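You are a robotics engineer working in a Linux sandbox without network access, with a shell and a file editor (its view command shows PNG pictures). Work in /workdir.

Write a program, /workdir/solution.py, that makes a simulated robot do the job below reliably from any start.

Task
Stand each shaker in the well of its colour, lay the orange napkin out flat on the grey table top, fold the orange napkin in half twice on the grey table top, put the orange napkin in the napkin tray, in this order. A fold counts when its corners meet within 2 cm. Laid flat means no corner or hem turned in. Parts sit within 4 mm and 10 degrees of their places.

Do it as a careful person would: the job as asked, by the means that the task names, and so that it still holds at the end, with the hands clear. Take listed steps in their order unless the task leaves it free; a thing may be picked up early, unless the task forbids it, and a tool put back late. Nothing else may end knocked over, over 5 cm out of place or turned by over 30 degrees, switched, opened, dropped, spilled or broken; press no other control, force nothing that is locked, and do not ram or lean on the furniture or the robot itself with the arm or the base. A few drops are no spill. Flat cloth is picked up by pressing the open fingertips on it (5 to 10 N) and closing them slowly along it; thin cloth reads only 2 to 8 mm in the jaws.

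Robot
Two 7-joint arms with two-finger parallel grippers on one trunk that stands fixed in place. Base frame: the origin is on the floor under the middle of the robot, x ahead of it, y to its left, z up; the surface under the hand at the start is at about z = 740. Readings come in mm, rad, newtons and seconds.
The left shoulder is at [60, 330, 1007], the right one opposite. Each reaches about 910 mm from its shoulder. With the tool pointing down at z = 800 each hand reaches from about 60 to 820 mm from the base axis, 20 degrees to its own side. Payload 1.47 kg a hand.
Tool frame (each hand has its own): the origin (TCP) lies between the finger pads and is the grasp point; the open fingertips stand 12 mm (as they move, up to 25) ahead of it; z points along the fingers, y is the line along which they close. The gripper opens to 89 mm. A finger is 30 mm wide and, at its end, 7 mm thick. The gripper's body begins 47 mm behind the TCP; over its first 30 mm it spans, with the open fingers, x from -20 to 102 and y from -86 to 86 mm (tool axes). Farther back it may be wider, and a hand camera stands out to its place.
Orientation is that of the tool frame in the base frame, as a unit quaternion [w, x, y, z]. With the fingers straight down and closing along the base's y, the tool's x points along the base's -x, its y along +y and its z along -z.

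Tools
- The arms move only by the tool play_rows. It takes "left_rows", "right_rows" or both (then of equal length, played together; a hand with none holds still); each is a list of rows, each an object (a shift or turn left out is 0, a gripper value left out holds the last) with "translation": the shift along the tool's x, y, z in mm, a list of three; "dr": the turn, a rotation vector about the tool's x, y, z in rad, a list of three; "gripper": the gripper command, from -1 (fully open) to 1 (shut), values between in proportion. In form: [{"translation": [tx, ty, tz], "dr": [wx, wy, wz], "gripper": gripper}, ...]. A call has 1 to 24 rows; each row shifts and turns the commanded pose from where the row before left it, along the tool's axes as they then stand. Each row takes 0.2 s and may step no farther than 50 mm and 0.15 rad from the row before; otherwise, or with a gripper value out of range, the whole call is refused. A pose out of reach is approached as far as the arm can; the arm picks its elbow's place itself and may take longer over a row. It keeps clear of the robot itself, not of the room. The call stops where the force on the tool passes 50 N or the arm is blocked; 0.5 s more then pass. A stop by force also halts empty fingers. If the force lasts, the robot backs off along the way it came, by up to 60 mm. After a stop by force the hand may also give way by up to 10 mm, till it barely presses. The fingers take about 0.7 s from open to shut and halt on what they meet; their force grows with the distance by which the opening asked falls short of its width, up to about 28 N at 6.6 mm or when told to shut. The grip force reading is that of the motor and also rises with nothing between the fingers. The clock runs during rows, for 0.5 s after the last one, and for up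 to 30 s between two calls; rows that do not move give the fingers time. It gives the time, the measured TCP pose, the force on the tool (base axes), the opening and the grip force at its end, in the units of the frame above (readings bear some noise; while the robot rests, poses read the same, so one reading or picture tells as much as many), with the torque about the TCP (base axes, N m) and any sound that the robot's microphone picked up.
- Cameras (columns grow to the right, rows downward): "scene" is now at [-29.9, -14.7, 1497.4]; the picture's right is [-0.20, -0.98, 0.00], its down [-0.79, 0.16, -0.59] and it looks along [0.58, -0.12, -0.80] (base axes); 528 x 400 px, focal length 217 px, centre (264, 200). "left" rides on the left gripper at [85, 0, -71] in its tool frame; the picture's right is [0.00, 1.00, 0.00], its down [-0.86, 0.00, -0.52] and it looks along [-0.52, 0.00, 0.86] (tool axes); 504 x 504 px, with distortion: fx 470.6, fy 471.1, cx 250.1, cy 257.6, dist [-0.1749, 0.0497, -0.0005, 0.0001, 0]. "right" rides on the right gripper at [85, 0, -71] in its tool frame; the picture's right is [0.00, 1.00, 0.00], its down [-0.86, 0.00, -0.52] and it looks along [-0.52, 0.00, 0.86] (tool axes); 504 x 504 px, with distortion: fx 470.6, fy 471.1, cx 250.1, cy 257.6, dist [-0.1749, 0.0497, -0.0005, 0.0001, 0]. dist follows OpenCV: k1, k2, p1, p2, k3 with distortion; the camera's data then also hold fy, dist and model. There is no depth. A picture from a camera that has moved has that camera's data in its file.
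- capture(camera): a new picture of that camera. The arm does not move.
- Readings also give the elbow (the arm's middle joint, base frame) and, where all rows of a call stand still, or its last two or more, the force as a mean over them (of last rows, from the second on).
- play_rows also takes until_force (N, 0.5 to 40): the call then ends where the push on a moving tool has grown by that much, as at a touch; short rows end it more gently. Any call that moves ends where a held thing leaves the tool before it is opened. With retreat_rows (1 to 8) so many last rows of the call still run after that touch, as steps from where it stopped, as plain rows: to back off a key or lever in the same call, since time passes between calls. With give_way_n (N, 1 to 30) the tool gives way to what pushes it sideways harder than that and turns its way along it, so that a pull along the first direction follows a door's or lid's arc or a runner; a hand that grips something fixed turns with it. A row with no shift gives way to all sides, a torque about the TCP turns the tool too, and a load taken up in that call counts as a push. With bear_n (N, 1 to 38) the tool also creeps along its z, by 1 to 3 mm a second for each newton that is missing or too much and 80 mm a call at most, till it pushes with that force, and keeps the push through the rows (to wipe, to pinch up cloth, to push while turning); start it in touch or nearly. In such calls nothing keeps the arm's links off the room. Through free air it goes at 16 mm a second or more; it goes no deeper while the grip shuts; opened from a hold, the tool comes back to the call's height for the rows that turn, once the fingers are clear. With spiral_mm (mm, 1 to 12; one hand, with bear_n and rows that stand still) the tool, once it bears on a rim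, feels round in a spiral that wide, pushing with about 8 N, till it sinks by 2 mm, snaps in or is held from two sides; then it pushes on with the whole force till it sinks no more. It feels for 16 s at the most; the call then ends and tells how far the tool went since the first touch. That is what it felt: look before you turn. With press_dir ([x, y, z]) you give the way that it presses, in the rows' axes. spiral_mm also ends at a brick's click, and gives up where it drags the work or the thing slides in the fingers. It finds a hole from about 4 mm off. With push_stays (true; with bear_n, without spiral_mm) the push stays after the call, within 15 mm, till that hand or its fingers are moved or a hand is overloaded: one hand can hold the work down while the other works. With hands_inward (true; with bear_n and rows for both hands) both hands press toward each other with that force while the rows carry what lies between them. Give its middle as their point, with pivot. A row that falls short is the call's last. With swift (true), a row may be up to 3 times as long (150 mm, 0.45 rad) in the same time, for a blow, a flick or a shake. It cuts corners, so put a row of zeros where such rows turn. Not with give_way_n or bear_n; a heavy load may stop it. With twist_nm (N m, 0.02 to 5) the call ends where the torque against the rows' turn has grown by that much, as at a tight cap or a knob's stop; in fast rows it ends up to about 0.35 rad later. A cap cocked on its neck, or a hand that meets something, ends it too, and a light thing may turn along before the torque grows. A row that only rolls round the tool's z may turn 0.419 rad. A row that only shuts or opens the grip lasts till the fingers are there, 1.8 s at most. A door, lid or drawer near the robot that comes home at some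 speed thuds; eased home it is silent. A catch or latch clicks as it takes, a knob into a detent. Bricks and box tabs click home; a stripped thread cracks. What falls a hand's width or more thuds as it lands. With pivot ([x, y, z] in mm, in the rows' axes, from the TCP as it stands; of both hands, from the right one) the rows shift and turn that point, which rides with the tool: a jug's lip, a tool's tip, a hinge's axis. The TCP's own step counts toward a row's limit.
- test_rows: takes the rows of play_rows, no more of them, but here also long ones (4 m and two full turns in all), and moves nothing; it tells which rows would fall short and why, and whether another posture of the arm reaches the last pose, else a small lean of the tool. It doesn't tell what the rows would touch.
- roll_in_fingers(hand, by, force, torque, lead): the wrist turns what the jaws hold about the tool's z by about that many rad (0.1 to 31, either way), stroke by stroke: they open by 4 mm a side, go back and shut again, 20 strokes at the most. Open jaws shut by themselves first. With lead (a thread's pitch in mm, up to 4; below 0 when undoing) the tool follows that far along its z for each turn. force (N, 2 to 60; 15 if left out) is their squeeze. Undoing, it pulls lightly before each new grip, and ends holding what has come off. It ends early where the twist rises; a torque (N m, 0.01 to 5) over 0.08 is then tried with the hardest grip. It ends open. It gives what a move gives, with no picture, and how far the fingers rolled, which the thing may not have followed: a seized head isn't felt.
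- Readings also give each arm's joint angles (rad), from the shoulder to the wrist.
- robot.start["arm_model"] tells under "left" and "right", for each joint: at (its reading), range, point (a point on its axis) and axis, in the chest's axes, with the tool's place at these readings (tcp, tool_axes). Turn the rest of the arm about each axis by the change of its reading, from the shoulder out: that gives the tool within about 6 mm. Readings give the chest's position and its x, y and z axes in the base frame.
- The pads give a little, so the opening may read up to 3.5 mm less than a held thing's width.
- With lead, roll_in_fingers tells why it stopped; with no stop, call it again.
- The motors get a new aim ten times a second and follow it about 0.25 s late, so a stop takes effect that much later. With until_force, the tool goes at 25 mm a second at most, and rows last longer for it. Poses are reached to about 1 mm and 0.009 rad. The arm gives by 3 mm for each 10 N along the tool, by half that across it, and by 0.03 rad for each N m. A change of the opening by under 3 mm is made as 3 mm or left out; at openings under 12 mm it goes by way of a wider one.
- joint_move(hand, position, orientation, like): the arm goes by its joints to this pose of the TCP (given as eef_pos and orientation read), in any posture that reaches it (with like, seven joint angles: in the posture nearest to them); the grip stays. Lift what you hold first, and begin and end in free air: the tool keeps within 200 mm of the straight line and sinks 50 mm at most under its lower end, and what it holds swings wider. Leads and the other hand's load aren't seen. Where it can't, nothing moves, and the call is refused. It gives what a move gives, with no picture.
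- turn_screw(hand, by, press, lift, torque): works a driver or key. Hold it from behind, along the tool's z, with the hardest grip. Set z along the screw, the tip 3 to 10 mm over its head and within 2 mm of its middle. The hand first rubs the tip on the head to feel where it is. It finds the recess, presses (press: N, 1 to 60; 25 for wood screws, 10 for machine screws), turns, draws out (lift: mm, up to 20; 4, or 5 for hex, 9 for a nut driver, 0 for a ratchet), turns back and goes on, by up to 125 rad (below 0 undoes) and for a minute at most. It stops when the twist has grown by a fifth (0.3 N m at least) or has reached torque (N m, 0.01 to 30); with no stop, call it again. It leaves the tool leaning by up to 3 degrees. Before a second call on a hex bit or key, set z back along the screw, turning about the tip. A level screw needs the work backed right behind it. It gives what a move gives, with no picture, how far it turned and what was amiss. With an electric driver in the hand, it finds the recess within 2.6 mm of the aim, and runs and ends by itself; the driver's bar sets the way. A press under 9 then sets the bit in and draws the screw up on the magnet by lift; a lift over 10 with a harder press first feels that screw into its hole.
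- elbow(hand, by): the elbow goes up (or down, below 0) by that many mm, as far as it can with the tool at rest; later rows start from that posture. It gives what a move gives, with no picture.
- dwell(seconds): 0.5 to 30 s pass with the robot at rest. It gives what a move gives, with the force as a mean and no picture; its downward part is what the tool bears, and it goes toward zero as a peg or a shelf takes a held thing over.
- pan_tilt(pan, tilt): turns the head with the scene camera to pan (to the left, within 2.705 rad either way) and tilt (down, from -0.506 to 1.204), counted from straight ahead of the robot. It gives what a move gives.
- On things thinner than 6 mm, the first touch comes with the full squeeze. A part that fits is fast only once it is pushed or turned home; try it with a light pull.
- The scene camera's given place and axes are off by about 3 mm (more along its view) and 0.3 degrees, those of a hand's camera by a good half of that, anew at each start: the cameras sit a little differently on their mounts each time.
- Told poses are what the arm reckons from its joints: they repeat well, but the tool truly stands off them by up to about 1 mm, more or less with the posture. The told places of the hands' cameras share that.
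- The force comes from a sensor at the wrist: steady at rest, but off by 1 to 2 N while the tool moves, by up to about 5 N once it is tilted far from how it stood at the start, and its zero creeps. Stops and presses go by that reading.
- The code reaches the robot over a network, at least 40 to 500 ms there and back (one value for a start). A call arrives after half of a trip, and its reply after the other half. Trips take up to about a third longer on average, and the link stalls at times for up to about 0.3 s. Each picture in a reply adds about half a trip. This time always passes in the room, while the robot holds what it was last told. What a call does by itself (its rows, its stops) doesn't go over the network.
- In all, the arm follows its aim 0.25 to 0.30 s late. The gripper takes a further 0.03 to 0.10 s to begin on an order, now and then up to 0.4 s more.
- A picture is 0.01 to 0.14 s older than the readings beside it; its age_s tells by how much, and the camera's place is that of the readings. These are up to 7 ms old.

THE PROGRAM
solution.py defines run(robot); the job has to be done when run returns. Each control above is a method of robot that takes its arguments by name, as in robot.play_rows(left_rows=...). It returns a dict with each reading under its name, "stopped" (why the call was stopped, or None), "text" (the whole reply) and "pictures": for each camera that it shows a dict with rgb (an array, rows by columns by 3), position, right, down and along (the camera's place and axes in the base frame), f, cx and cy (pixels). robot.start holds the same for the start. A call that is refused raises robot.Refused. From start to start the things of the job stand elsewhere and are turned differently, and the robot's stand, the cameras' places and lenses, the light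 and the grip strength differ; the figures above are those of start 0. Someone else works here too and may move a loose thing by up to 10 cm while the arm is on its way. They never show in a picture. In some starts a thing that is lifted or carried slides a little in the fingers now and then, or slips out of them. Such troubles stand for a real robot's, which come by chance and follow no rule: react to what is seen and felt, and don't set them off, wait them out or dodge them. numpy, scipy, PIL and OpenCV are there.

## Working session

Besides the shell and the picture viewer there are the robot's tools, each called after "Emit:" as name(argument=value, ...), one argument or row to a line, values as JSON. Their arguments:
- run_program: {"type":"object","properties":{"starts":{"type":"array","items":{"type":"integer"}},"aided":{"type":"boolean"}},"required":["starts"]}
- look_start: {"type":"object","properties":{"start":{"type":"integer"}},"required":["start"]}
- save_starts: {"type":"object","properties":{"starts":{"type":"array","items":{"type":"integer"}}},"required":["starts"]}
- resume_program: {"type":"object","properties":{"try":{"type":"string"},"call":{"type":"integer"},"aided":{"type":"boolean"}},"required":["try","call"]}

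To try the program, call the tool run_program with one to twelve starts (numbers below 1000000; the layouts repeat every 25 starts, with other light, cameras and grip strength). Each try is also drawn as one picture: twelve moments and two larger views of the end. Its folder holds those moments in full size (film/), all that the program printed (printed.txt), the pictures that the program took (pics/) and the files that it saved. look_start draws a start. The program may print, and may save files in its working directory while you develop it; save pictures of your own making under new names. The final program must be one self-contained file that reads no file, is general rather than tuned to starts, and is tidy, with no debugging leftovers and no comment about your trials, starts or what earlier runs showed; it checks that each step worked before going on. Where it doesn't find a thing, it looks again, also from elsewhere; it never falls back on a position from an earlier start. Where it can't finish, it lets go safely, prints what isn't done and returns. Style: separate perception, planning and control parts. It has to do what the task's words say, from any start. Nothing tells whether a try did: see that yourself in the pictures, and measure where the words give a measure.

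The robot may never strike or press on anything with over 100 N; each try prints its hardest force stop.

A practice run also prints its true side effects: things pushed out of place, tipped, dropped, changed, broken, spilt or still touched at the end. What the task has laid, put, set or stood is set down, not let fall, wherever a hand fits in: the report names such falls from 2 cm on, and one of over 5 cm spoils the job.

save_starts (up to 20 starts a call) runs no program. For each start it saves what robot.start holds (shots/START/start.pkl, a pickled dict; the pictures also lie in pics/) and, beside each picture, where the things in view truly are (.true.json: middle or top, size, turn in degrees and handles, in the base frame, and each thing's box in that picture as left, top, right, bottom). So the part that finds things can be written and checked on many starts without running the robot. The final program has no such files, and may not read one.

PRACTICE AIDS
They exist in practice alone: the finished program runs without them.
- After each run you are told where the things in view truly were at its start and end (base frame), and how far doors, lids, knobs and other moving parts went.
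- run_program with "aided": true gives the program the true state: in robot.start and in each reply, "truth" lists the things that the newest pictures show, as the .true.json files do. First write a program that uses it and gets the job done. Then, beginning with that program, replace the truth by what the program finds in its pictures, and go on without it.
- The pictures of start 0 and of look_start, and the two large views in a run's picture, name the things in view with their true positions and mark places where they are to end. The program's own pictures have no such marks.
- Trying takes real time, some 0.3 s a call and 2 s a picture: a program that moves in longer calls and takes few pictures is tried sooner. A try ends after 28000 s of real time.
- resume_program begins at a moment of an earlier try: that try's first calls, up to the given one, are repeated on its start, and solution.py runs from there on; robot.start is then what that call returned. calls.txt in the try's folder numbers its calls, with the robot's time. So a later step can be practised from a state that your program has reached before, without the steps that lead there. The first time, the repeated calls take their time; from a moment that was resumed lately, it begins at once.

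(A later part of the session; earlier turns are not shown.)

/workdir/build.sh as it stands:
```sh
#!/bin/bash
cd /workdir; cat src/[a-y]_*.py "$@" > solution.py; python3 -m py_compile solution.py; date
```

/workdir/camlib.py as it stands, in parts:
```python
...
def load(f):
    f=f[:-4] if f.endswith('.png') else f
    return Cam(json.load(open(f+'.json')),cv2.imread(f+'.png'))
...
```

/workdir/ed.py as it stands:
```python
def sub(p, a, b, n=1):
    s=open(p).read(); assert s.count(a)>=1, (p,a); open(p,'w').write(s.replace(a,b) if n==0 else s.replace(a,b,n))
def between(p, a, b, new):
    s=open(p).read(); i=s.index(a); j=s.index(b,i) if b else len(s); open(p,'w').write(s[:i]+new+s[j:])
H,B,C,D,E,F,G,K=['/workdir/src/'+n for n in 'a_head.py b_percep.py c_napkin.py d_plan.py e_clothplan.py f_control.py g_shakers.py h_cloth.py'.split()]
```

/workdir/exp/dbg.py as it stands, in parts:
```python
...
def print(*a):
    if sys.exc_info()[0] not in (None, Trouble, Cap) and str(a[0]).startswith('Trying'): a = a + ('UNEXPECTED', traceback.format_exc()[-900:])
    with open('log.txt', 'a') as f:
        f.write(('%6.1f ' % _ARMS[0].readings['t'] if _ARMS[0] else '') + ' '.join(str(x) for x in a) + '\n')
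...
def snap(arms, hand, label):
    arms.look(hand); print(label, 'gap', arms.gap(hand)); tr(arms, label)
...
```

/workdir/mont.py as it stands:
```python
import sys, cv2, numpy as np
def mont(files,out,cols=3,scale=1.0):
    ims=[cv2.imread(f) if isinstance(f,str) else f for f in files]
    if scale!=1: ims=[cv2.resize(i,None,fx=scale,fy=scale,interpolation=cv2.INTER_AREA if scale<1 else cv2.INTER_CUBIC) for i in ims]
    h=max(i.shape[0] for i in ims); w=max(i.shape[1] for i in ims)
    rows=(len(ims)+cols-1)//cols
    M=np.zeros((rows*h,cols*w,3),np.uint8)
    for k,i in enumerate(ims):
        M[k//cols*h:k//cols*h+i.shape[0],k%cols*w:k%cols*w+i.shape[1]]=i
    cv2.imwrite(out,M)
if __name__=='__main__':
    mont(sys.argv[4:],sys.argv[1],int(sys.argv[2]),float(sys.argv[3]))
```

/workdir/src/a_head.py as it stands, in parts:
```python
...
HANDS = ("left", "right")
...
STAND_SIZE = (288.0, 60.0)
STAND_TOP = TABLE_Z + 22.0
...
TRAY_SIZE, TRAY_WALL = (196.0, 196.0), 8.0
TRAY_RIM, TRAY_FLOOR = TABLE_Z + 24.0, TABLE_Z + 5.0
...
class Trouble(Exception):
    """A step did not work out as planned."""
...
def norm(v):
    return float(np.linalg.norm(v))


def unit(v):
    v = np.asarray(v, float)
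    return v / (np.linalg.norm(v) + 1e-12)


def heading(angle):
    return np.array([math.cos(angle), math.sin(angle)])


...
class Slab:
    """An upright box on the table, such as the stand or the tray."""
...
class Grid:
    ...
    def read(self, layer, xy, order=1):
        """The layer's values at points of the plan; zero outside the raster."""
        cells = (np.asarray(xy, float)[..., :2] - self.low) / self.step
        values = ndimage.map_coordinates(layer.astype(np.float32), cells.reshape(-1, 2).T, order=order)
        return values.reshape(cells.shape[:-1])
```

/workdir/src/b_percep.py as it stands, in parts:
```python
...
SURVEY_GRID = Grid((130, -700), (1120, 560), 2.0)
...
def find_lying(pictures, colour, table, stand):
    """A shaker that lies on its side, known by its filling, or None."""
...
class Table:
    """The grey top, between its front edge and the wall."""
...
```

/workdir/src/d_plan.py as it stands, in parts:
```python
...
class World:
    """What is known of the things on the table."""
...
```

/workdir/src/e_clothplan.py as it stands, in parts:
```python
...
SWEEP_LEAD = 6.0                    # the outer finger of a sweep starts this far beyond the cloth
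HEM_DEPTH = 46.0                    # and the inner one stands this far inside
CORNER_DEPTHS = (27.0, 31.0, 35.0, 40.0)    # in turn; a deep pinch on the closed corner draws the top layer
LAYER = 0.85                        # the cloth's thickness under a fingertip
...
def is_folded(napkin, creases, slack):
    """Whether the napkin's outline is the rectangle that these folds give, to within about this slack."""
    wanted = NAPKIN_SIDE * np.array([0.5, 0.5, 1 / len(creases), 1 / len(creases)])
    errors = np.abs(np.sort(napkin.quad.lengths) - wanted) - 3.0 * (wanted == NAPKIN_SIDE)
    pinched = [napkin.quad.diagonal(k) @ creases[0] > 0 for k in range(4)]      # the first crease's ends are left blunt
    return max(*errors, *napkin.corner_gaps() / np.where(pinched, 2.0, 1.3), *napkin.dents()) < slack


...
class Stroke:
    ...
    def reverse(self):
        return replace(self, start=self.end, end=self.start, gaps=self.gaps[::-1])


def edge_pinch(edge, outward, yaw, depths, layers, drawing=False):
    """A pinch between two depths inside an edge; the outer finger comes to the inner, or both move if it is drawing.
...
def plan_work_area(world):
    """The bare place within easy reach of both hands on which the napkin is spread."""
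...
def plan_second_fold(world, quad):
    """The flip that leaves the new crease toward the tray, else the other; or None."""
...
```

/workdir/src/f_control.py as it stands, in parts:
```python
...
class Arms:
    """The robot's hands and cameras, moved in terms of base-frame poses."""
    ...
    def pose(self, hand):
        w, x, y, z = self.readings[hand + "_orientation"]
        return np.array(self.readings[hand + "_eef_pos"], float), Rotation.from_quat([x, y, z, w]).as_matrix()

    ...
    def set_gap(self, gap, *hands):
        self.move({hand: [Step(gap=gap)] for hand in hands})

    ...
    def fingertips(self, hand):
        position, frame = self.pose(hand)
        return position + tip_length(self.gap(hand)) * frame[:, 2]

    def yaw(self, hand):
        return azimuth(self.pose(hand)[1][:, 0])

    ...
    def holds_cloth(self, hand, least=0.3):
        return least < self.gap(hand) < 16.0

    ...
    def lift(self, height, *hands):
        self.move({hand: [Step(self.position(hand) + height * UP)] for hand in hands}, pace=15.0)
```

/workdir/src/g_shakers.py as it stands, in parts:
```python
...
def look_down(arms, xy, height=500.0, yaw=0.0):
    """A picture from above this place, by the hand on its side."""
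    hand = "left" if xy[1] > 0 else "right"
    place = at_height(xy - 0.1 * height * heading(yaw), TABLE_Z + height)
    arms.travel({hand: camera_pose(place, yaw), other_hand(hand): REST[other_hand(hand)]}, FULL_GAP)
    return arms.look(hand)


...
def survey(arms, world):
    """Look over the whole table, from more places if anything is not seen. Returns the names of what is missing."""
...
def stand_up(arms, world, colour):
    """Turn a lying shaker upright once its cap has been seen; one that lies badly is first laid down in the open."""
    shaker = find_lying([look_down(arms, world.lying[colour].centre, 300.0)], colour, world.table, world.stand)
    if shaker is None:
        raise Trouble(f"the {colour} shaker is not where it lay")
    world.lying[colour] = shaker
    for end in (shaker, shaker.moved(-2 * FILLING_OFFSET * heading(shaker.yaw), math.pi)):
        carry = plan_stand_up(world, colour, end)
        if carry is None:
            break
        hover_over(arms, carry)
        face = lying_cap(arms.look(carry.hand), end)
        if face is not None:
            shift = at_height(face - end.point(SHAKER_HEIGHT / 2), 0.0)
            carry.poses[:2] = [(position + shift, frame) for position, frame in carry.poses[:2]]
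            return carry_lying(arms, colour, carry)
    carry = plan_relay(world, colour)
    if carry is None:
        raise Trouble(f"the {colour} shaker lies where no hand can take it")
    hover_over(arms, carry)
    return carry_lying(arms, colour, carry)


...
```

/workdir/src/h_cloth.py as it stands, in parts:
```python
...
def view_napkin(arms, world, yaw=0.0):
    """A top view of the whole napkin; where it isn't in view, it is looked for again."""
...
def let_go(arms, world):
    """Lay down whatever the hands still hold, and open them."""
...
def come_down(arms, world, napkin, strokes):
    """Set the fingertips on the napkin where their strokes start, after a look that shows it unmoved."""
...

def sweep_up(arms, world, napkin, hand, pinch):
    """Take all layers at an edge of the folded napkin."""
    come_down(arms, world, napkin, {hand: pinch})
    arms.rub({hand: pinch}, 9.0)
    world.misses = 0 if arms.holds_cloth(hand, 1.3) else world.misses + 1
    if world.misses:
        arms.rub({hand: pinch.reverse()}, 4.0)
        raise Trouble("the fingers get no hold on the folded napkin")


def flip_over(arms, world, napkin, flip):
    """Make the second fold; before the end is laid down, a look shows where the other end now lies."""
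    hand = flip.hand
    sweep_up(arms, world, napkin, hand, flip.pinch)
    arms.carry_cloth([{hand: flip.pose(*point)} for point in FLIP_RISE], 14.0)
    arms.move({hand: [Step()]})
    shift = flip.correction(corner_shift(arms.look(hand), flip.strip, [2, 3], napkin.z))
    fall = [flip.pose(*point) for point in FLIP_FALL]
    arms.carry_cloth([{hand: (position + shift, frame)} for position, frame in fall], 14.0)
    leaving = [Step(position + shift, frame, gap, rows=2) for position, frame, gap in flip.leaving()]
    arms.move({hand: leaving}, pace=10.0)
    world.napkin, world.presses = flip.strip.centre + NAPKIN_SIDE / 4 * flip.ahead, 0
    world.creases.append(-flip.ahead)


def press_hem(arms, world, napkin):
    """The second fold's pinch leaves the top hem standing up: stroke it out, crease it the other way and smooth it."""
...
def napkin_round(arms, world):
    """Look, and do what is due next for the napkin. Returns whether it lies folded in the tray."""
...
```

```bash
cd /workdir && cat > t83.py <<'E'
import re,glob,sys,numpy as np,ast
for d in sorted(glob.glob('runs/07[0-9]_*')+glob.glob('runs/08[01]_*')):
    try: L=open(d+'/log.txt').read().split('\n')
    except: continue
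    for i,l in enumerate(L):
        if '> flip_over' in l:
            seg=L[i+1:i+60]
            rub=[x for x in seg[:4] if 'rub' in x]
            if not rub: continue
            gap=float(re.search(r'\]\), ([\d.]+), array',rub[0]).group(1))
            car=[float(re.search(r'\]\), ([\d.]+)\)',x).group(1)) for x in seg[:10] if 'carry' in x]
            sp=[]
            for x in seg:
                if '> flip_over' in x or '> draw_out' in x or '> hang' in x: sp.append(x.split()[2]); break
                if '> press_hem' in x: sp.append('press')
                if '> put_in' in x: sp.append('tow')
                if 'TRUTH' in x and 'tow' not in x:
                    c=np.array(ast.literal_eval(re.search(r'\[\[.*\]\]',x).group(0)))
                    sp.append(int(max(np.linalg.norm(a-b) for a in c for b in c)))
            print(d[5:],gap,car,sp)
E
python3 t83.py
```

```text
071_start33 7.3 [2.6, 2.6] [47, 'press', 36, 'tow', 25, 'draw_out']
071_start37 6.4 [5.3, 5.3] [15, 'press', 27, 'tow', 19]
071_start43 6.4 [4.4, 4.4] [17, 'press', 10, 'tow', 9]
071_start45 13.5 [13.5, 13.5] [152, 'draw_out']
071_start45 8.4 [3.5, 3.5] [33, 'press', 13, 'tow', 13, 'tow', 13, 'tow', 17]
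076_start33 5.9 [4.0, 4.0] [28, 'press', 13, 'tow', 9]
076_start48 8.3 [4.0, 4.0] [24, 'press', 11, 'tow', 13]
078_start51 4.8 [4.4, 4.4] [19, 'press', 11, 11, 'tow', 12]
078_start52 6.8 [5.9, 5.5] [17, 'press', 16, 16, 'tow', 14]
078_start53 7.9 [6.5, 4.3] [14, 'press', 10, 10, 'tow', 13]
078_start54 2.3 [] [262, 'hang_and_lay']
078_start56 12.4 [12.4, 12.8] [173, 'draw_out']
078_start57 10.9 [10.5, 10.5] [142, 'draw_out']
078_start59 4.8 [3.6, 3.6] [18, 'press', 15, 15, 'tow', 11]
078_start66 5.6 [5.6, 5.3] [19, 'press', 10, 10, 'tow', 12]
078_start73 6.9 [5.3, 5.3] [30, 'press', 13, 13, 'tow', 17]
079_start54 4.3 [4.3, 4.3] [9]
081_start75 8.8 [7.1, 4.1] [20, 'press', 14, 'tow', 12]
081_start83 5.0 [3.6, 3.6] [11, 'press', 7, 'tow', 6]
081_start85 8.0 [4.4, 4.4] [17, 'press', 11, 'tow', 13]
081_start86 4.3 [4.3, 4.0] [21, 'press', 11, 'tow', 13]
081_start87 4.4 [3.9, 3.9] [16, 'press', 12, 'tow', 17]
081_start88 4.8 [4.0, 4.0] [14, 'press', 11, 'tow', 12]
081_start89 13.3 [12.9, 12.9] [11, 'press', 10, 'tow', 13]
081_start90 7.5 [5.4, 5.1] [20, 'press', 15, 'tow', 15]
081_start92 7.3 [4.3, 4.3] [14, 'press', 11, 'tow', 13, 'tow', 17]
081_start93 7.1 [4.8, 4.8] [18, 'press', 15, 'tow', 14]
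081_start94 3.8 [3.8, 3.5] [18, 'press', 11, 'tow', 12, 'tow', 11]
081_start95 6.8 [4.6, 4.2] [16, 'press', 15, 'tow', 18]
```

View /workdir/m0.png

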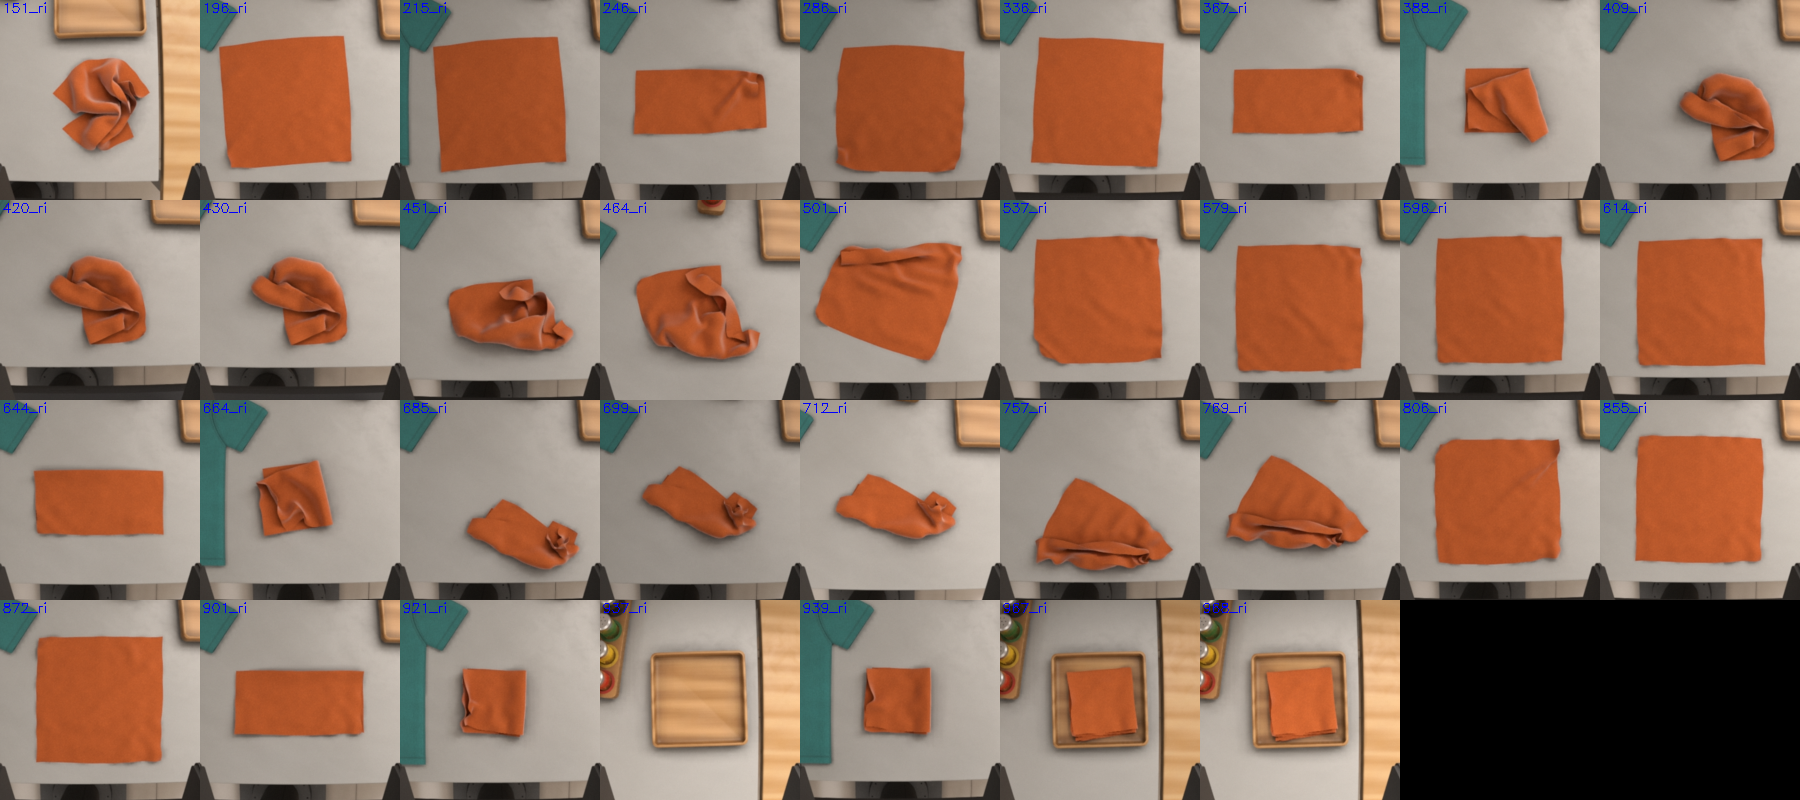

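```bash
cd /workdir && cat > t84.py <<'E'
import cv2,numpy as np,glob,sys,json
# pictures at the top of each flip: hand camera, tool shut, not looking straight
rows=[]
for run in sys.argv[1:]:
    fs=sorted(glob.glob(f'runs/{run}/pics/*.png'),key=lambda f:int(f.split('/')[-1].split('_')[0]))
    ds=[json.load(open(f[:-4]+'.json')) for f in fs]
    for i,(f,d) in enumerate(zip(fs,ds)):
        if 'scene' in f: continue
        z=d['position'][2]
        if 880<z<935 and i>10 and i+1<len(fs) and abs(ds[i+1]['position'][2]-1240)<8 and 'scene' not in fs[i-1] and abs(ds[i-2]['position'][2]-1240)<8:
            ims=[]
            for g in fs[i-2:i+2]:
                im=cv2.resize(cv2.imread(g),(380,380),interpolation=cv2.INTER_AREA)
                cv2.putText(im,run+' '+g.split('/')[-1][:6],(2,12),0,0.45,(255,0,0),1); ims.append(im)
            rows.append(np.hstack(ims)); print(f,z)
cv2.imwrite('m0.png',np.vstack(rows))
E
python3 t84.py 078_start56 078_start57 081_start89 071_start45
```

```text
runs/078_start56/pics/527_right.png 886.1
runs/078_start57/pics/548_right.png 887.2
runs/081_start89/pics/324_right.png 885.9
runs/071_start45/pics/205_right.png 886.0
runs/071_start45/pics/395_right.png 884.4
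```

View /workdir/m0.png

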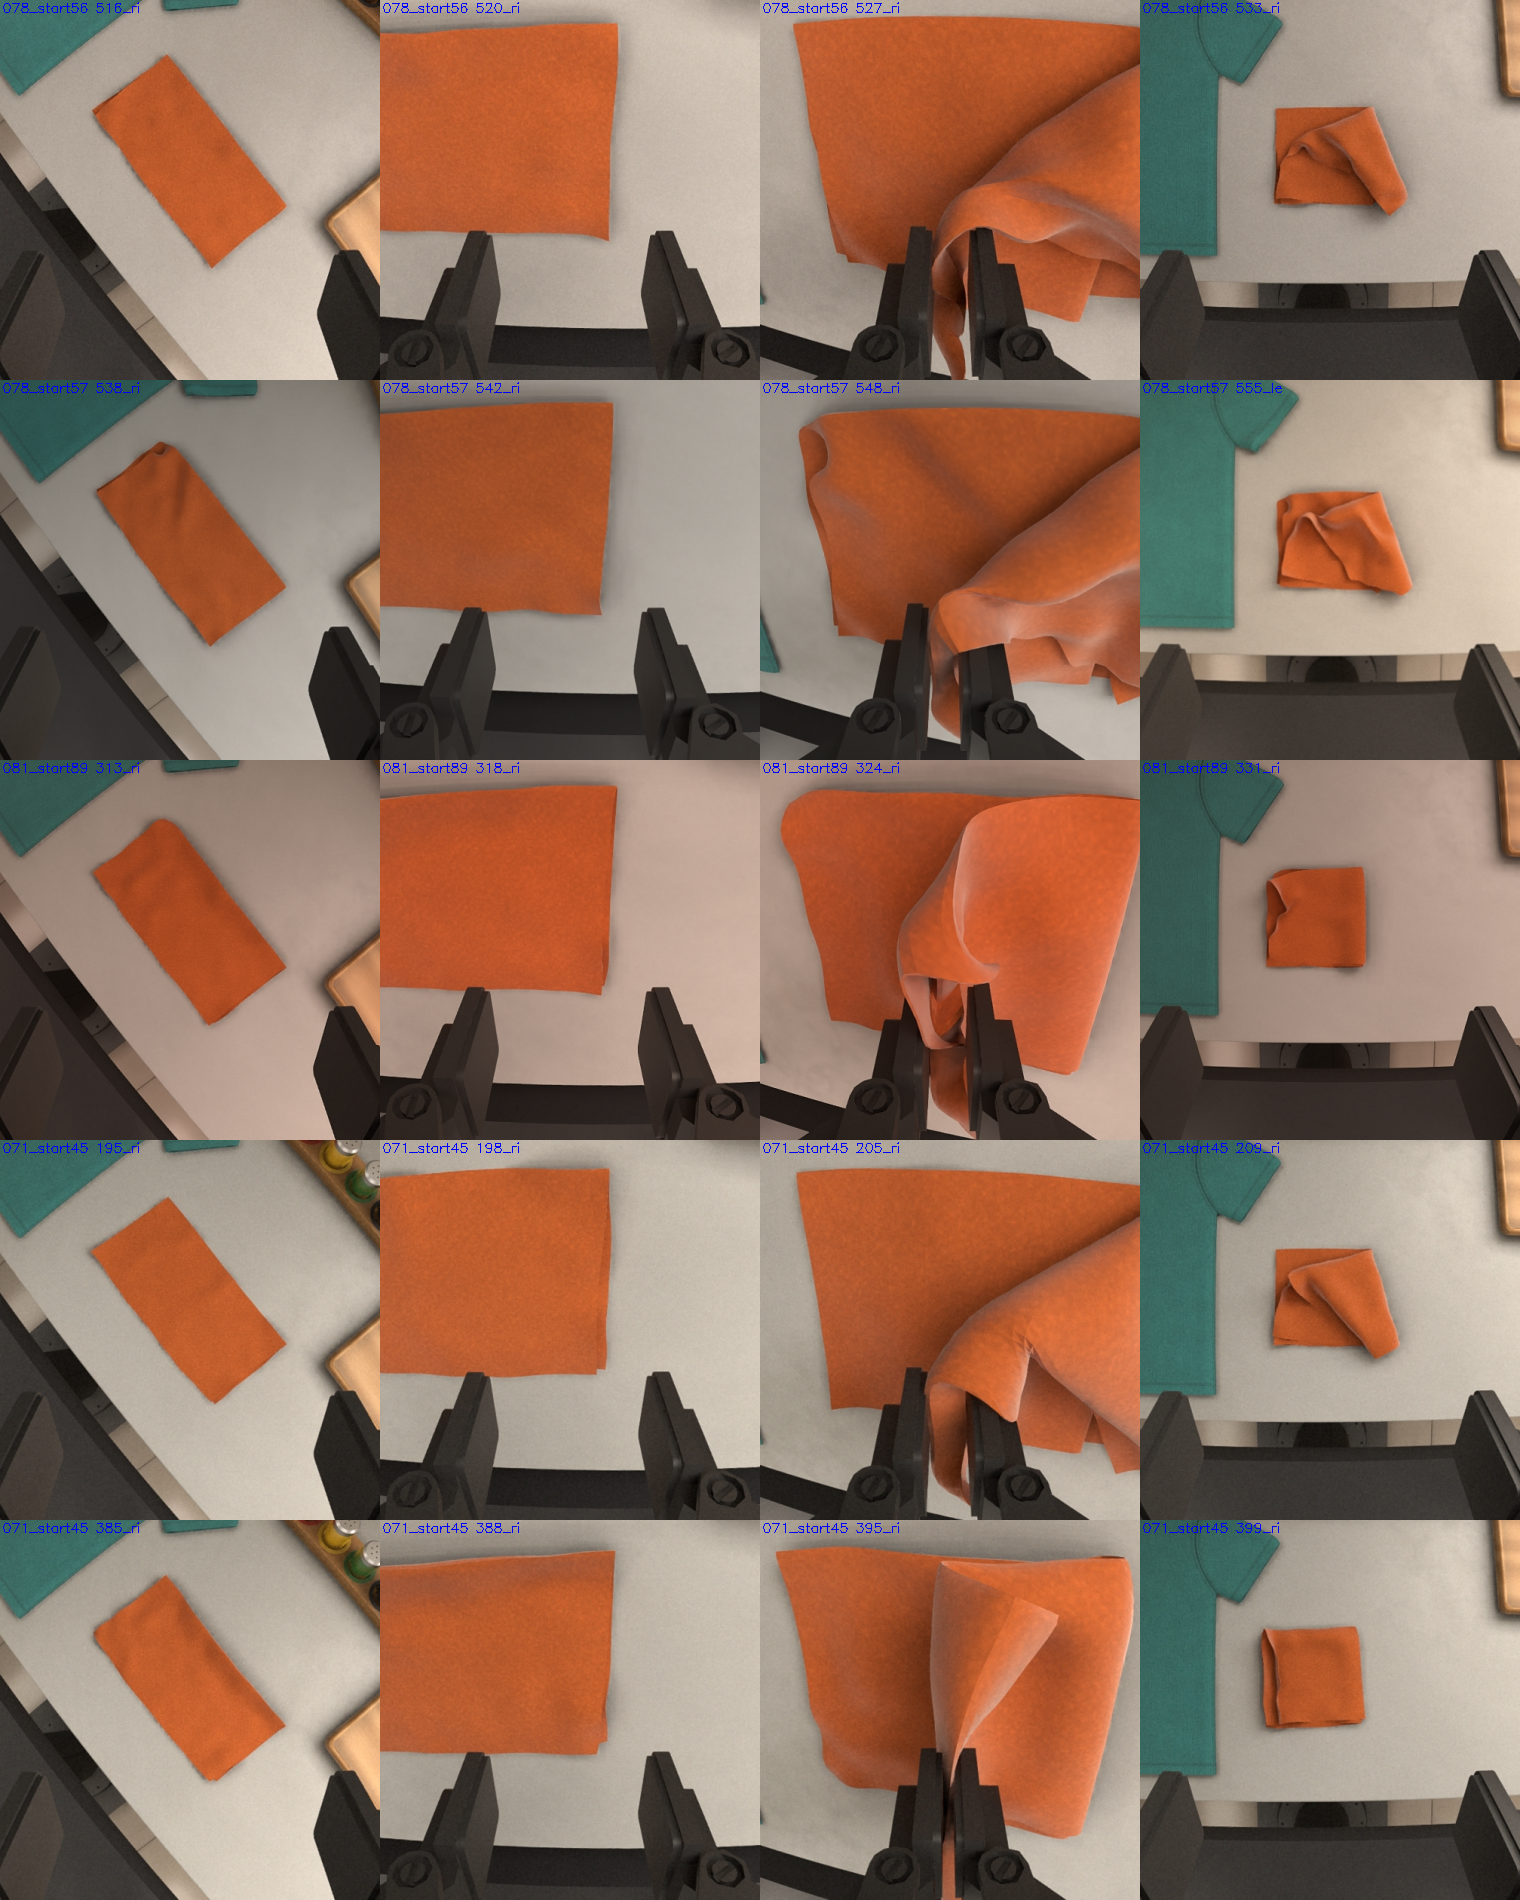

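```bash
cd /workdir && ls -t exp | head -12; cat exp/r1.py; for f in $(ls -t exp/*.py | head -5); do echo "#### $f"; [ $f != exp/dbg.py ] && cat $f | head -40; done; grep -n "flip_over" -A4 runs/071_start45/log.txt | cut -c1-220 | head -12;  grep -n "flip_over" -A4 runs/078_start57/log.txt | cut -c1-220 | head -6; grep -n "plan_work_area\|find_tray" runs/071_start45/log.txt | tail -3 | cut -c1-250
```

```text
dbg.py
e91.py
r1.py
e90.py
r2.py
e84.py
e83.py
e82.py
e81.py
q.py
e80.py
e70.py
_run0 = run
def run(robot):
    try:
        if robot.start['t'] < 1:
            return _run0(robot)
        arms, world = Arms(robot), World()
        survey(arms, world)
        persist(arms, world, *JOB[1][:3])
        print('done', persist(arms, world, *JOB[2][:3]))
        arms.rest()
    except BaseException as t:
        print('TROUBLE', traceback.format_exc()[-700:])
#### exp/dbg.py
#### exp/e91.py
def run(robot):
    try:
        arms, world = Arms(robot), World()
        survey(arms, world); world.work_area = plan_work_area(world)
        napkin = view_napkin(arms, world)
        open_up(arms, world, napkin, face=-1.0)
        for _ in range(5):
            try:
                napkin_round(arms, world)
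            except Trouble as t:
                print('Trying again', t); let_go(arms, world)
            if world.folds or world.hangs > 1: break
        view_napkin(arms, world)
    except BaseException as t:
        print('TROUBLE', traceback.format_exc()[-700:])
#### exp/r1.py
_run0 = run
def run(robot):
    try:
        if robot.start['t'] < 1:
            return _run0(robot)
        arms, world = Arms(robot), World()
        survey(arms, world)
        persist(arms, world, *JOB[1][:3])
        print('done', persist(arms, world, *JOB[2][:3]))
        arms.rest()
    except BaseException as t:
        print('TROUBLE', traceback.format_exc()[-700:])
#### exp/e90.py
def skew_of(quad):
    q = quad.facing(heading(math.pi))
    a, b, c, d = q.corners
    return norm(a - c) - norm(b - d)
def squaring(world, quad, pull):
    k = int(np.linalg.norm(quad.corners[:2] - quad.corners[2:], axis=1).argmin())
    strokes = {}
    for hand, k in zip(HANDS, sorted((k, k + 2), key=lambda k: -quad.corners[k][1])):
        start = quad.corners[k] - 34.0 * quad.diagonal(k)
        strokes[hand] = Stroke(start, start + pull * quad.diagonal(k), closing_yaw(quad.diagonal(k), outward_yaw(hand, start)), (0.0, 0.0))
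    return strokes
def run(robot):
    try:
        arms, world = Arms(robot), World()
        survey(arms, world); world.work_area = plan_work_area(world)
        for pull in (9, 16, 24):
            napkin = view_napkin(arms, world); print('SKEW', skew_of(napkin.quad), napkin.quad.corners.tolist())
            if skew_of(napkin.quad) > -2: break
            strokes = squaring(world, napkin.quad, pull)
            come_down(arms, world, napkin, strokes)
            arms.rub(strokes, 6.0); snap(arms, 'left', 'pulled')
            arms.lift(25.0, *HANDS)
        napkin = view_napkin(arms, world); print('SKEW', skew_of(napkin.quad))
        fold_further(arms, world)
        view_napkin(arms, world)
        fold_further(arms, world)
        view_napkin(arms, world)
    except BaseException as t:
        print('TROUBLE', traceback.format_exc()[-700:])
#### exp/r2.py
JOB = JOB[:1]
61: 283.8 > flip_over call 158 []
62- 293.7    rub ('r', (52.0, 0.0), array([ 398.1, -175.4,  766.4]), 13.5, array([-0.5, -2.4,  9.5]))
63- 297.3    carry ('r', array([-1.4, -0.2, -4. ]), 13.5)
64- 298.1    n0298c.png area 0.200 cut len [178.2 153.7 138.3 303. ] gaps [  4.1  30.1   3.6 139.2] dents [117.8 123.3  75.7   0. ] rum 859 mid [463.4   3.2] [([467, 53], 0.11), ([325, 61], 0.32)]
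65- 298.1 = corner_shift [-1.5  5.4]
--
164: 628.0 > flip_over call 320 []
165- 638.0    rub ('r', (52.0, 0.0), array([ 398. , -175.5,  766.1]), 8.4, array([-0.6, -1.5, 10.5]))
166- 641.6    carry ('r', array([-1.7,  0.1, -5.9]), 3.5)
167- 642.4    n0642c.png area 0.191 cut len [152.8  48.8 132.5 149.3] gaps [16.6  6.5  4.5  2.1] dents [ 8.2 76.1  0.9  1.2] rum 550 mid [414.1  -3.4] [([465, 64], 0.2), ([329, 45], 0.5)]
168- 642.4 = corner_shift [ 1.7 13.1]
191: 808.4 > flip_over call 460 []
192- 818.8    rub ('r', (52.0, 0.0), array([ 382.2, -150.9,  766.2]), 10.9, array([-0.2, -1.8,  7.8]))
193- 822.4    carry ('r', array([-2.6, -0.5, -3.4]), 10.5)
194- 823.2    n0823c.png area 0.177 cut len [115.1 102.4 126.1 121.1] gaps [0.6 5.4 4.6 6. ] dents [21.3 35.4  1.4  1.5] rum 826 mid [392.6  18.1] [([319, 77], 0.15)]
195- 823.2 = corner_shift [-2.3  1.5]
217: 764.3 = find_tray Slab(centre=array([ 591., -369.]), yaw=0.0, size=(196.0, 196.0), top=764.0)
221: 772.9 = find_tray Slab(centre=array([ 591., -369.]), yaw=0.0, size=(196.0, 196.0), top=764.0)
222: 780.6 = find_tray Slab(centre=array([ 591., -369.]), yaw=0.0, size=(196.0, 196.0), top=764.0)
```

```bash
cd /workdir && grep -n "class World" -A60 src/d_plan.py; sed -n 190,210p runs/071_start45/calls.txt; awk '$1>360 && $1<395' runs/082_start109/calls.txt
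```

```text
21:class World:
22-    """What is known of the things on the table."""
23-    table: Table = None
24-    stand: Slab = None
25-    tray: Slab = None
26-    bare: np.ndarray = field(default_factory=lambda: np.ones(SURVEY_GRID.shape))    # see bare_table
27-    standing: dict = field(default_factory=dict)        # colour -> centre of the cap
28-    lying: dict = field(default_factory=dict)           # colour -> Slab
29-    stand_shift: np.ndarray = field(default_factory=lambda: np.zeros(2))    # by which the hands have slid the stand
30-    stand_turn: float = 0.0                             # and turned it
31-    retreats: int = 0                                   # of the stand from the napkin's way
32-    napkin: np.ndarray = None                           # its middle
33-    work_area: Slab = None                              # where it is spread; points away from the robot
34-    tried: list = field(default_factory=list)           # where the corners lie by which it was last to be hung
35-    slides: int = 0                                     # made since it was last laid down
36-    touch_ups: list = field(default_factory=list)       # likewise
37-    squarings: int = 0                                  # likewise
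38-    hangs: int = 0                                      # made since it was last folded
39-    creases: list = field(default_factory=list)         # the directions in which the creases of its folds face
40-    first_folds: int = 0                                # made so far
41-    presses: int = 0                                    # of the top hem since the second fold
42-    misses: int = 0                                     # of the pinch that is due
43-    chance: np.random.Generator = field(default_factory=lambda: np.random.default_rng(0))
44-
45-    @property
46-    def folds(self):
47-        return len(self.creases)
48-
49-    def leads_to_creases(self, direction):
50-        """How nearly a direction points to the closed side or corner of the folded napkin; zero if it is open."""
51-        return direction @ unit(np.sum([np.zeros(2)] + self.creases, axis=0))
52-
53-    def laid_down(self, middle, tried=()):
54-        """The napkin has been hung and laid down anew."""
55-        self.napkin, self.tried, self.creases = middle, list(tried), []
56-        self.slides, self.touch_ups, self.squarings = 0, [], 0
57-
58-    def is_home(self, colour):
59-        cap = self.standing.get(colour)
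60-        return cap is not None and norm(cap[:2] - well_of(self.stand, colour)) < 6.0
61-
62-    def floor(self, xy):
63-        """The height over the table of the surface at this place."""
64-        return TRAY_FLOOR - TABLE_Z if self.tray.distance(xy) < 0 else 0.0
65-
66-    def clearance(self, points, skip=()):
67-        """The least distance from these points to the wall and to anything that stands on the table."""
68-        xy, z = points[..., :2], points[..., 2]
69-        columns = [(np.abs(self.tray.distance(xy) + TRAY_WALL / 2) - TRAY_WALL / 2, TRAY_RIM)]
70-        columns += [(slab.distance(xy), slab.top) for name, slab in {"stand": self.stand, **self.lying}.items()
71-                    if name not in skip]
72-        columns += [(np.linalg.norm(xy - cap[:2], axis=-1) - SHAKER_RADIUS, cap[2])
73-                    for name, cap in self.standing.items() if name not in skip]
74-        gaps = [np.hypot(np.maximum(side, 0), np.maximum(z - top, 0)) + np.minimum(np.maximum(side, z - top), 0)
75-                for side, top in columns]
76-        return float(np.min(gaps + [self.table.to_wall(xy)]))
77-
78-
79-@lru_cache(maxsize=None)
80-def gripper_points(gap):
81-    """Points on the gripper's surface in the tool frame."""
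190 334.2 s play_rows
191 335.4 s play_rows
192 338.0 s play_rows
193 338.1 s capture
194 340.8 s play_rows
195 344.6 s play_rows
196 344.6 s test_rows
197 344.6 s capture
198 346.1 s play_rows
199 348.4 s play_rows
200 353.6 s play_rows
201 354.6 s play_rows
202 358.1 s play_rows
203 358.1 s capture
204 360.8 s play_rows
205 364.8 s play_rows
206 364.8 s test_rows
207 364.9 s capture
208 366.4 s play_rows
209 367.9 s play_rows
210 371.7 s play_rows
361 601.1 s play_rows
362 601.1 s capture
363 602.8 s joint_move
364 604.2 s play_rows
365 604.2 s test_rows
366 604.3 s capture
367 605.6 s play_rows
368 606.8 s play_rows
369 607.6 s play_rows
370 609.6 s joint_move
371 611.3 s play_rows
372 611.4 s capture
373 613.5 s joint_move
374 614.9 s play_rows
375 615.0 s test_rows
376 615.0 s capture
377 616.5 s play_rows
378 617.7 s play_rows
379 618.5 s play_rows
380 620.5 s joint_move
381 622.3 s play_rows
382 622.3 s capture
383 624.3 s joint_move
384 625.7 s play_rows
385 625.8 s test_rows
386 625.8 s capture
387 627.3 s play_rows
388 628.9 s play_rows
389 632.7 s play_rows
390 634.0 s play_rows
391 636.9 s play_rows
392 642.3 s play_rows
393 645.1 s play_rows
394 646.3 s play_rows
```

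```bash
cd /workdir && cp -r src src_bak15 && awk '$2>282 && $2<299' runs/071_start45/calls.txt; python3 - <<'E'
from ed import *
sub(K,'''def sweep_up(arms, world, napkin, hand, pinch):
    """Take all layers at an edge of the folded napkin."""
    come_down(arms, world, napkin, {hand: pinch})
    arms.rub({hand: pinch}, 9.0)
    world.misses = 0 if arms.holds_cloth(hand, 1.3) else world.misses + 1
    if world.misses:
        arms.rub({hand: pinch.reverse()}, 4.0)
        raise Trouble("the fingers get no hold on the folded napkin")
''','''def sweep_up(arms, world, napkin, hand, pinch, thickest=math.inf):
    """Take all layers at an edge of the folded napkin, in a grip no thicker than this."""
    come_down(arms, world, napkin, {hand: pinch})
    arms.rub({hand: pinch}, 9.0)
    world.misses = 0 if arms.holds_cloth(hand, 1.3) and arms.gap(hand) < thickest else world.misses + 1
    if world.misses:
        arms.rub({hand: pinch.reverse()}, 4.0)
        raise Trouble("the fingers get no good hold on the folded napkin")
''')
sub(K,'''    sweep_up(arms, world, napkin, hand, flip.pinch)
''','''    sweep_up(arms, world, napkin, hand, flip.pinch, ROLLED_HEM + 2.0 * world.misses)
''')
sub(E,'''CORNER_DEPTHS =''','''ROLLED_HEM = 9.5                    # a thicker grip holds a hem that has rolled up, and that would twist in the flip
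CORNER_DEPTHS =''')
sub(G,'''    shaker = find_lying([look_down(arms, world.lying[colour].centre, 300.0)], colour, world.table, world.stand)
''','''    above = look_down(arms, world.lying[colour].centre + world.chance.uniform(-25.0, 25.0, 2), 300.0)
    shaker = find_lying([above], colour, world.table, world.stand)
''')
E
cat > exp/e92.py <<'E'
def run(robot):
    try:
        arms, world = Arms(robot), World()
        hand = 'right'
        p = arms.fingertips(hand)[:2]; fr = arms.pose(hand)[1]
        out = unit(fr[:2, 1]); out = out * np.sign(-out[1])
        pinch = edge_pinch(p + HEM_DEPTH * out, out, arms.yaw(hand), (-SWEEP_LEAD, HEM_DEPTH), 2)
        print(pinch); snap(arms, hand, 'held')
        arms.rub({hand: pinch.reverse()}, 4.0); snap(arms, hand, 'opened')
        arms.set_gap(48.0, hand); arms.lift(40.0, hand)
        survey(arms, world); world.work_area = plan_work_area(world)
        world.creases = [heading(world.work_area.yaw)]; world.first_folds = 1; world.misses = 1
        for _ in range(6):
            try:
                if napkin_round(arms, world): break
            except Trouble as t:
                print('Trying again', t); let_go(arms, world)
            if not world.folds: break
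        view_napkin(arms, world)
    except BaseException as t:
        print('TROUBLE', traceback.format_exc()[-700:])
E
./build.sh exp/dbg.py exp/e92.py
```

```text
162 283.8 s play_rows
163 283.8 s capture
164 286.6 s play_rows
165 286.7 s test_rows
166 286.7 s capture
167 288.2 s play_rows
168 289.9 s play_rows
169 293.7 s play_rows
170 297.3 s play_rows
171 298.1 s play_rows
172 298.1 s capture
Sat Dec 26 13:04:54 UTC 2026
```

Emit:
resume_program(
  try="071_start45",
  call=169,
  aided=true,
)

```text
start 45: the program ran to its end; ended at 390 s after 54 calls; force stops 0; side effects: none; picture: runs/083_start45/film.png
truly, at the start (base frame, mm): cruet stand middle [695.0, -110.0, 751.0], turned -88.0 degrees; paprika shaker middle [574.0, -117.0, 772.0], turned -105.0 degrees; garlic shaker middle [572.0, -193.0, 772.0], turned -164.0 degrees; parsley shaker middle [476.0, -32.0, 772.0], turned -50.0 degrees; pepper shaker middle [838.0, -66.0, 772.0], turned 27.0 degrees; sea salt shaker middle [415.0, -137.0, 772.0], turned -69.0 degrees; orange napkin middle [366.0, -341.0, 753.0], its own corners [[312.0, -240.0, 741.0], [284.0, -396.0, 743.0], [419.0, -432.0, 748.0], [405.0, -233.0, 741.0]], 42% lying open; grey table top top [580.0, 175.0, 740.0], turned 90.0 degrees; napkin tray top [590.0, -370.0, 745.0], turned -90.0 degrees; teal t-shirt middle [491.0, 310.0, 742.0], its own corners (two of the hem, then the upper outer ends) [[259.0, 144.0, 742.0], [259.0, 477.0, 742.0], [606.0, 563.0, 743.0], [606.0, 58.0, 743.0]], the middle of its top edge [694.0, 310.0, 742.0], 100% lying open; napkin tray middle [590.0, -370.0, 752.0], turned -90.0 degrees
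truly, at the end (base frame, mm): cruet stand middle [696.0, -110.0, 751.0], turned -88.0 degrees; paprika shaker middle [691.0, 3.0, 780.0], turned -91.0 degrees; garlic shaker middle [693.0, -54.0, 780.0], turned -116.0 degrees; orange napkin middle [323.0, -86.0, 744.0], its own corners [[277.0, 36.0, 743.0], [265.0, -211.0, 741.0], [242.0, -186.0, 741.0], [269.0, 28.0, 746.0]], 47% lying open; grey table top top [580.0, 175.0, 740.0], turned 90.0 degrees; napkin tray top [590.0, -370.0, 745.0], turned -90.0 degrees; teal t-shirt middle [491.0, 310.0, 742.0], its own corners (two of the hem, then the upper outer ends) [[259.0, 144.0, 742.0], [259.0, 477.0, 742.0], [606.0, 563.0, 743.0], [606.0, 58.0, 743.0]], the middle of its top edge [694.0, 310.0, 742.0], 100% lying open
```

```bash
cd /workdir; cut -c1-260 runs/083_start45/log.txt; ls runs/083_start45/pics/*.png; python3 mont.py m0.png 6 0.6 $(ls runs/083_start45/pics/*.png | grep -v scene | grep -v "/000")
```

```text
 293.7 Stroke(start=array([ 398.1, -200.4]), end=array([ 398. , -174.4]), yaw=0.0019994215014826357, gaps=(52.0, 0.0), lean=array([ 0., -0.]))
 293.7 held gap 13.5
 293.7    TRUTH held [[331, 56, 751], [345, -190, 776], [349, -208, 749], [332, 51, 748]] 0.46 776.0 sides [248, 33, 260, 6] diag 265 243
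 297.6    rub ('r', (0.0, 52.0), array([ 396.7, -201.3,  763.2]), 51.6, array([-0.6,  1.3,  3.6]))
 297.6 opened gap 51.6
 297.6    TRUTH opened [[331, 56, 751], [334, -214, 755], [338, -222, 741], [332, 50, 748]] 0.5 763.0 sides [270, 17, 272, 7] diag 278 264
 315.6 = find_tray Slab(centre=array([ 591., -369.]), yaw=0.0, size=(196.0, 196.0), top=764.0)
 315.6 = survey []
 315.6 = plan_work_area Slab(centre=array([394., -84.]), yaw=0.0, size=(273.0, 273.0), top=740.0)
 324.6    n0324.png area 0.489  len [267.3 133.8 268.9 135. ] gaps [1.4 2.8 3.4 1. ] dents [1.2 1.9 1.9 0.7] rum 413 mid [399.9 -81.4] [([463, -222], 0.06), ([466, 52], 0.08), ([333, 54], 0.09), ([338, -217], 0.53)]
 324.6    TRUTH  [[331, 53, 751], [334, -216, 755], [338, -224, 741], [332, 48, 748]] 0.5 763.0 sides [269, 17, 272, 6] diag 277 264
 324.6 = plan_spread Spread(corners={'left': Corner(tip=array([332.9,  54.3]), outward=array([-0.7,  0.7]), along=716, sharpness=0.9301088337181046, bared=60.0, doubt=0.09236768191865467), 'right': Corner(tip=array([ 337.6, -217. ]), outward=array([-0.7, -0.7]
 324.6 > hang_and_lay call 20 []
 327.1 > take_corner call 21 ['left', 0.7926521359525256, 1.0]
 331.2    n0331c.png area 0.106 cut len [89.2 88.  88.8 87.1] gaps [1.4 0.5 0.5 0.5] dents [0.6 0.2 0.  0.1] rum 0 mid [378.3   9.5] [([332, 53], 0.13)]
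 338.1    rub ('l', (46.0, 0.0), array([377.4,  18.8, 766.2]), 5.7, array([-1.5,  2.1,  9.2]))
 340.5    carry ('l', array([ 0.3, -1.1,  0.4]), 1.9)
 340.5 > take_corner call 29 ['right', -0.7253256156845009, 1.0]
 343.9    n0343c.png area 0.107 cut len [95.4 93.1 72.1 95.3] gaps [2.  5.3 0.7 0.8] dents [0.5 1.  2.2 0.1] rum 345 mid [ 380.3 -169.6] [([341, -221], 0.75)]
 356.0    rub ('r', (46.0, 0.0), array([ 360.3, -189. ,  766.3]), 3.5, array([0. , 3.7, 7.7]))
 360.8    carry ('l', array([-0.6,  0.5, -0.7]), 1.9) ('r', array([-0.8,  0.5,  0.1]), 2.4)
 363.6 = pull_taut 202.825
 366.0    carry ('l', array([-1. ,  0.3,  1.1]), 1.9) ('r', array([ 0.4, -0.9, -0.1]), 2.4)
 372.2    carry ('l', array([1.4, 0.2, 0.1]), 1.9) ('r', array([-0.4, -1.1,  0.9]), 2.4)
 374.5    before release stopped in row 3 (right hand): the force on the tool changed by as much as was asked; the commanded pose now lies on the row's line, as far along as the tool got ('l', array([300.6,  18.1, 768.4]), 1.9, array([ 0.1, -2.2, -0.3])) ('r',
 378.9    rub ('l', (0.0, 64.0), array([276.2,  42.3, 761.9]), 64.0, array([ 0.1, -1.2,  2.7])) ('r', (0.0, 64.0), array([ 276.7, -209.9,  761.4]), 64.0, array([-0.2,  1. ,  6. ]))
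 390.2    n0390.png area 0.462  len [253.5 137.7 280.  125.2] gaps [11.3 16.5 14.   9.9] dents [4.9 5.1 8.5 6.2] rum 826 mid [326. -87.] [([246, -185], 0.35), ([372, -230], 0.09), ([386, 51], 0.11)]
 390.2    TRUTH  [[277, 36, 743], [265, -211, 741], [242, -186, 741], [269, 28, 746]] 0.47 757.0 sides [247, 34, 216, 12] diag 225 239
runs/083_start45/pics/204_right.png
runs/083_start45/pics/206_right.png
runs/083_start45/pics/212_scene.png
runs/083_start45/pics/215_left.png
runs/083_start45/pics/216_right.png
runs/083_start45/pics/219_left.png
runs/083_start45/pics/220_right.png
runs/083_start45/pics/224_right.png
runs/083_start45/pics/229_left.png
runs/083_start45/pics/239_right.png
runs/083_start45/pics/261_right.png
```

View /workdir/m0.png

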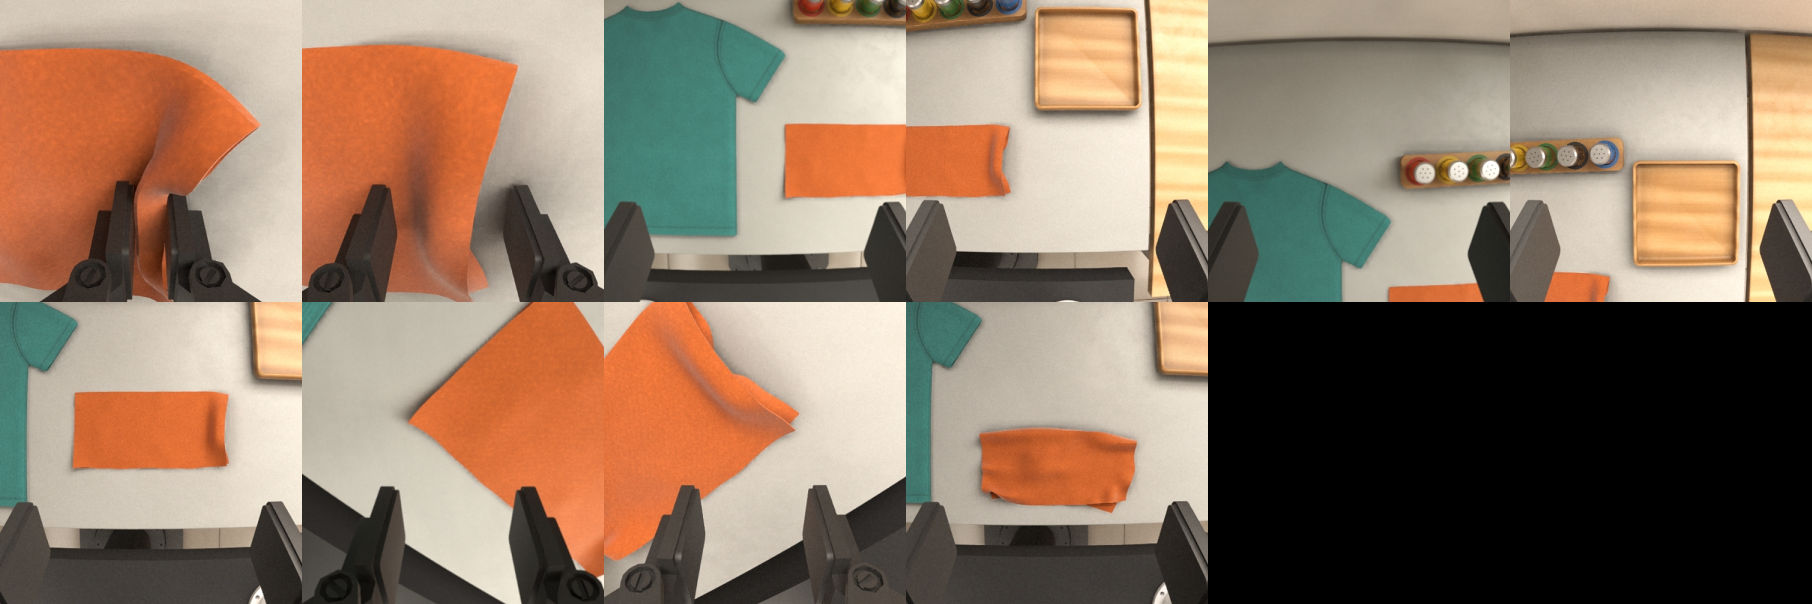

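```bash
cd /workdir && cat > exp/e93.py <<'E'
DEPTH2 = 27.0
def run(robot):
    global HEM_DEPTH, ROLLED_HEM
    try:
        arms, world = Arms(robot), World()
        hand = 'right'
        world.table = Table(heading(0), 221.0)
        world.tray = Slab(np.array([591., -369.]), 0.0, TRAY_SIZE, TRAY_RIM)
        world.stand = Slab(np.array([696., -110.]), math.radians(-88), STAND_SIZE, STAND_TOP)
        world.bare = np.full(SURVEY_GRID.shape, 60.0)
        world.work_area = Slab(np.array([394., -84.]), 0.0, (273., 273.), 740.0)
        world.napkin = np.array([400., -81.])
        arms.tints = {h: np.ones(3, np.float32) for h in HANDS}
        p = arms.fingertips(hand)[:2]; fr = arms.pose(hand)[1]
        out = unit(fr[:2, 1]); out = out * np.sign(-out[1])
        pinch = edge_pinch(p + HEM_DEPTH * out, out, arms.yaw(hand), (-SWEEP_LEAD, HEM_DEPTH), 2)
        arms.rub({hand: pinch.reverse()}, 4.0)
        arms.lift(40.0, hand)
        world.creases = [heading(world.work_area.yaw)]; world.first_folds = 1; world.misses = 1
        HEM_DEPTH, ROLLED_HEM = DEPTH2, 30.0
        napkin = view_napkin(arms, world)
        flip = plan_second_fold(world, napkin.quad)
        _cc = Arms.carry_cloth
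        first = [1]
        def cc(self, w, pace):
            if first: first.pop(); snap(arms, hand, 'held')
            _cc(self, w, pace)
        Arms.carry_cloth = cc
        flip_over(arms, world, napkin, flip)
        napkin = view_napkin(arms, world)
        if is_folded(napkin, world.creases, 12.0):
            press_hem(arms, world, napkin); view_napkin(arms, world)
    except BaseException as t:
        print('TROUBLE', traceback.format_exc()[-700:])
E
./build.sh exp/dbg.py exp/e93.py
```

```text
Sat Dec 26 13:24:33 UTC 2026
```

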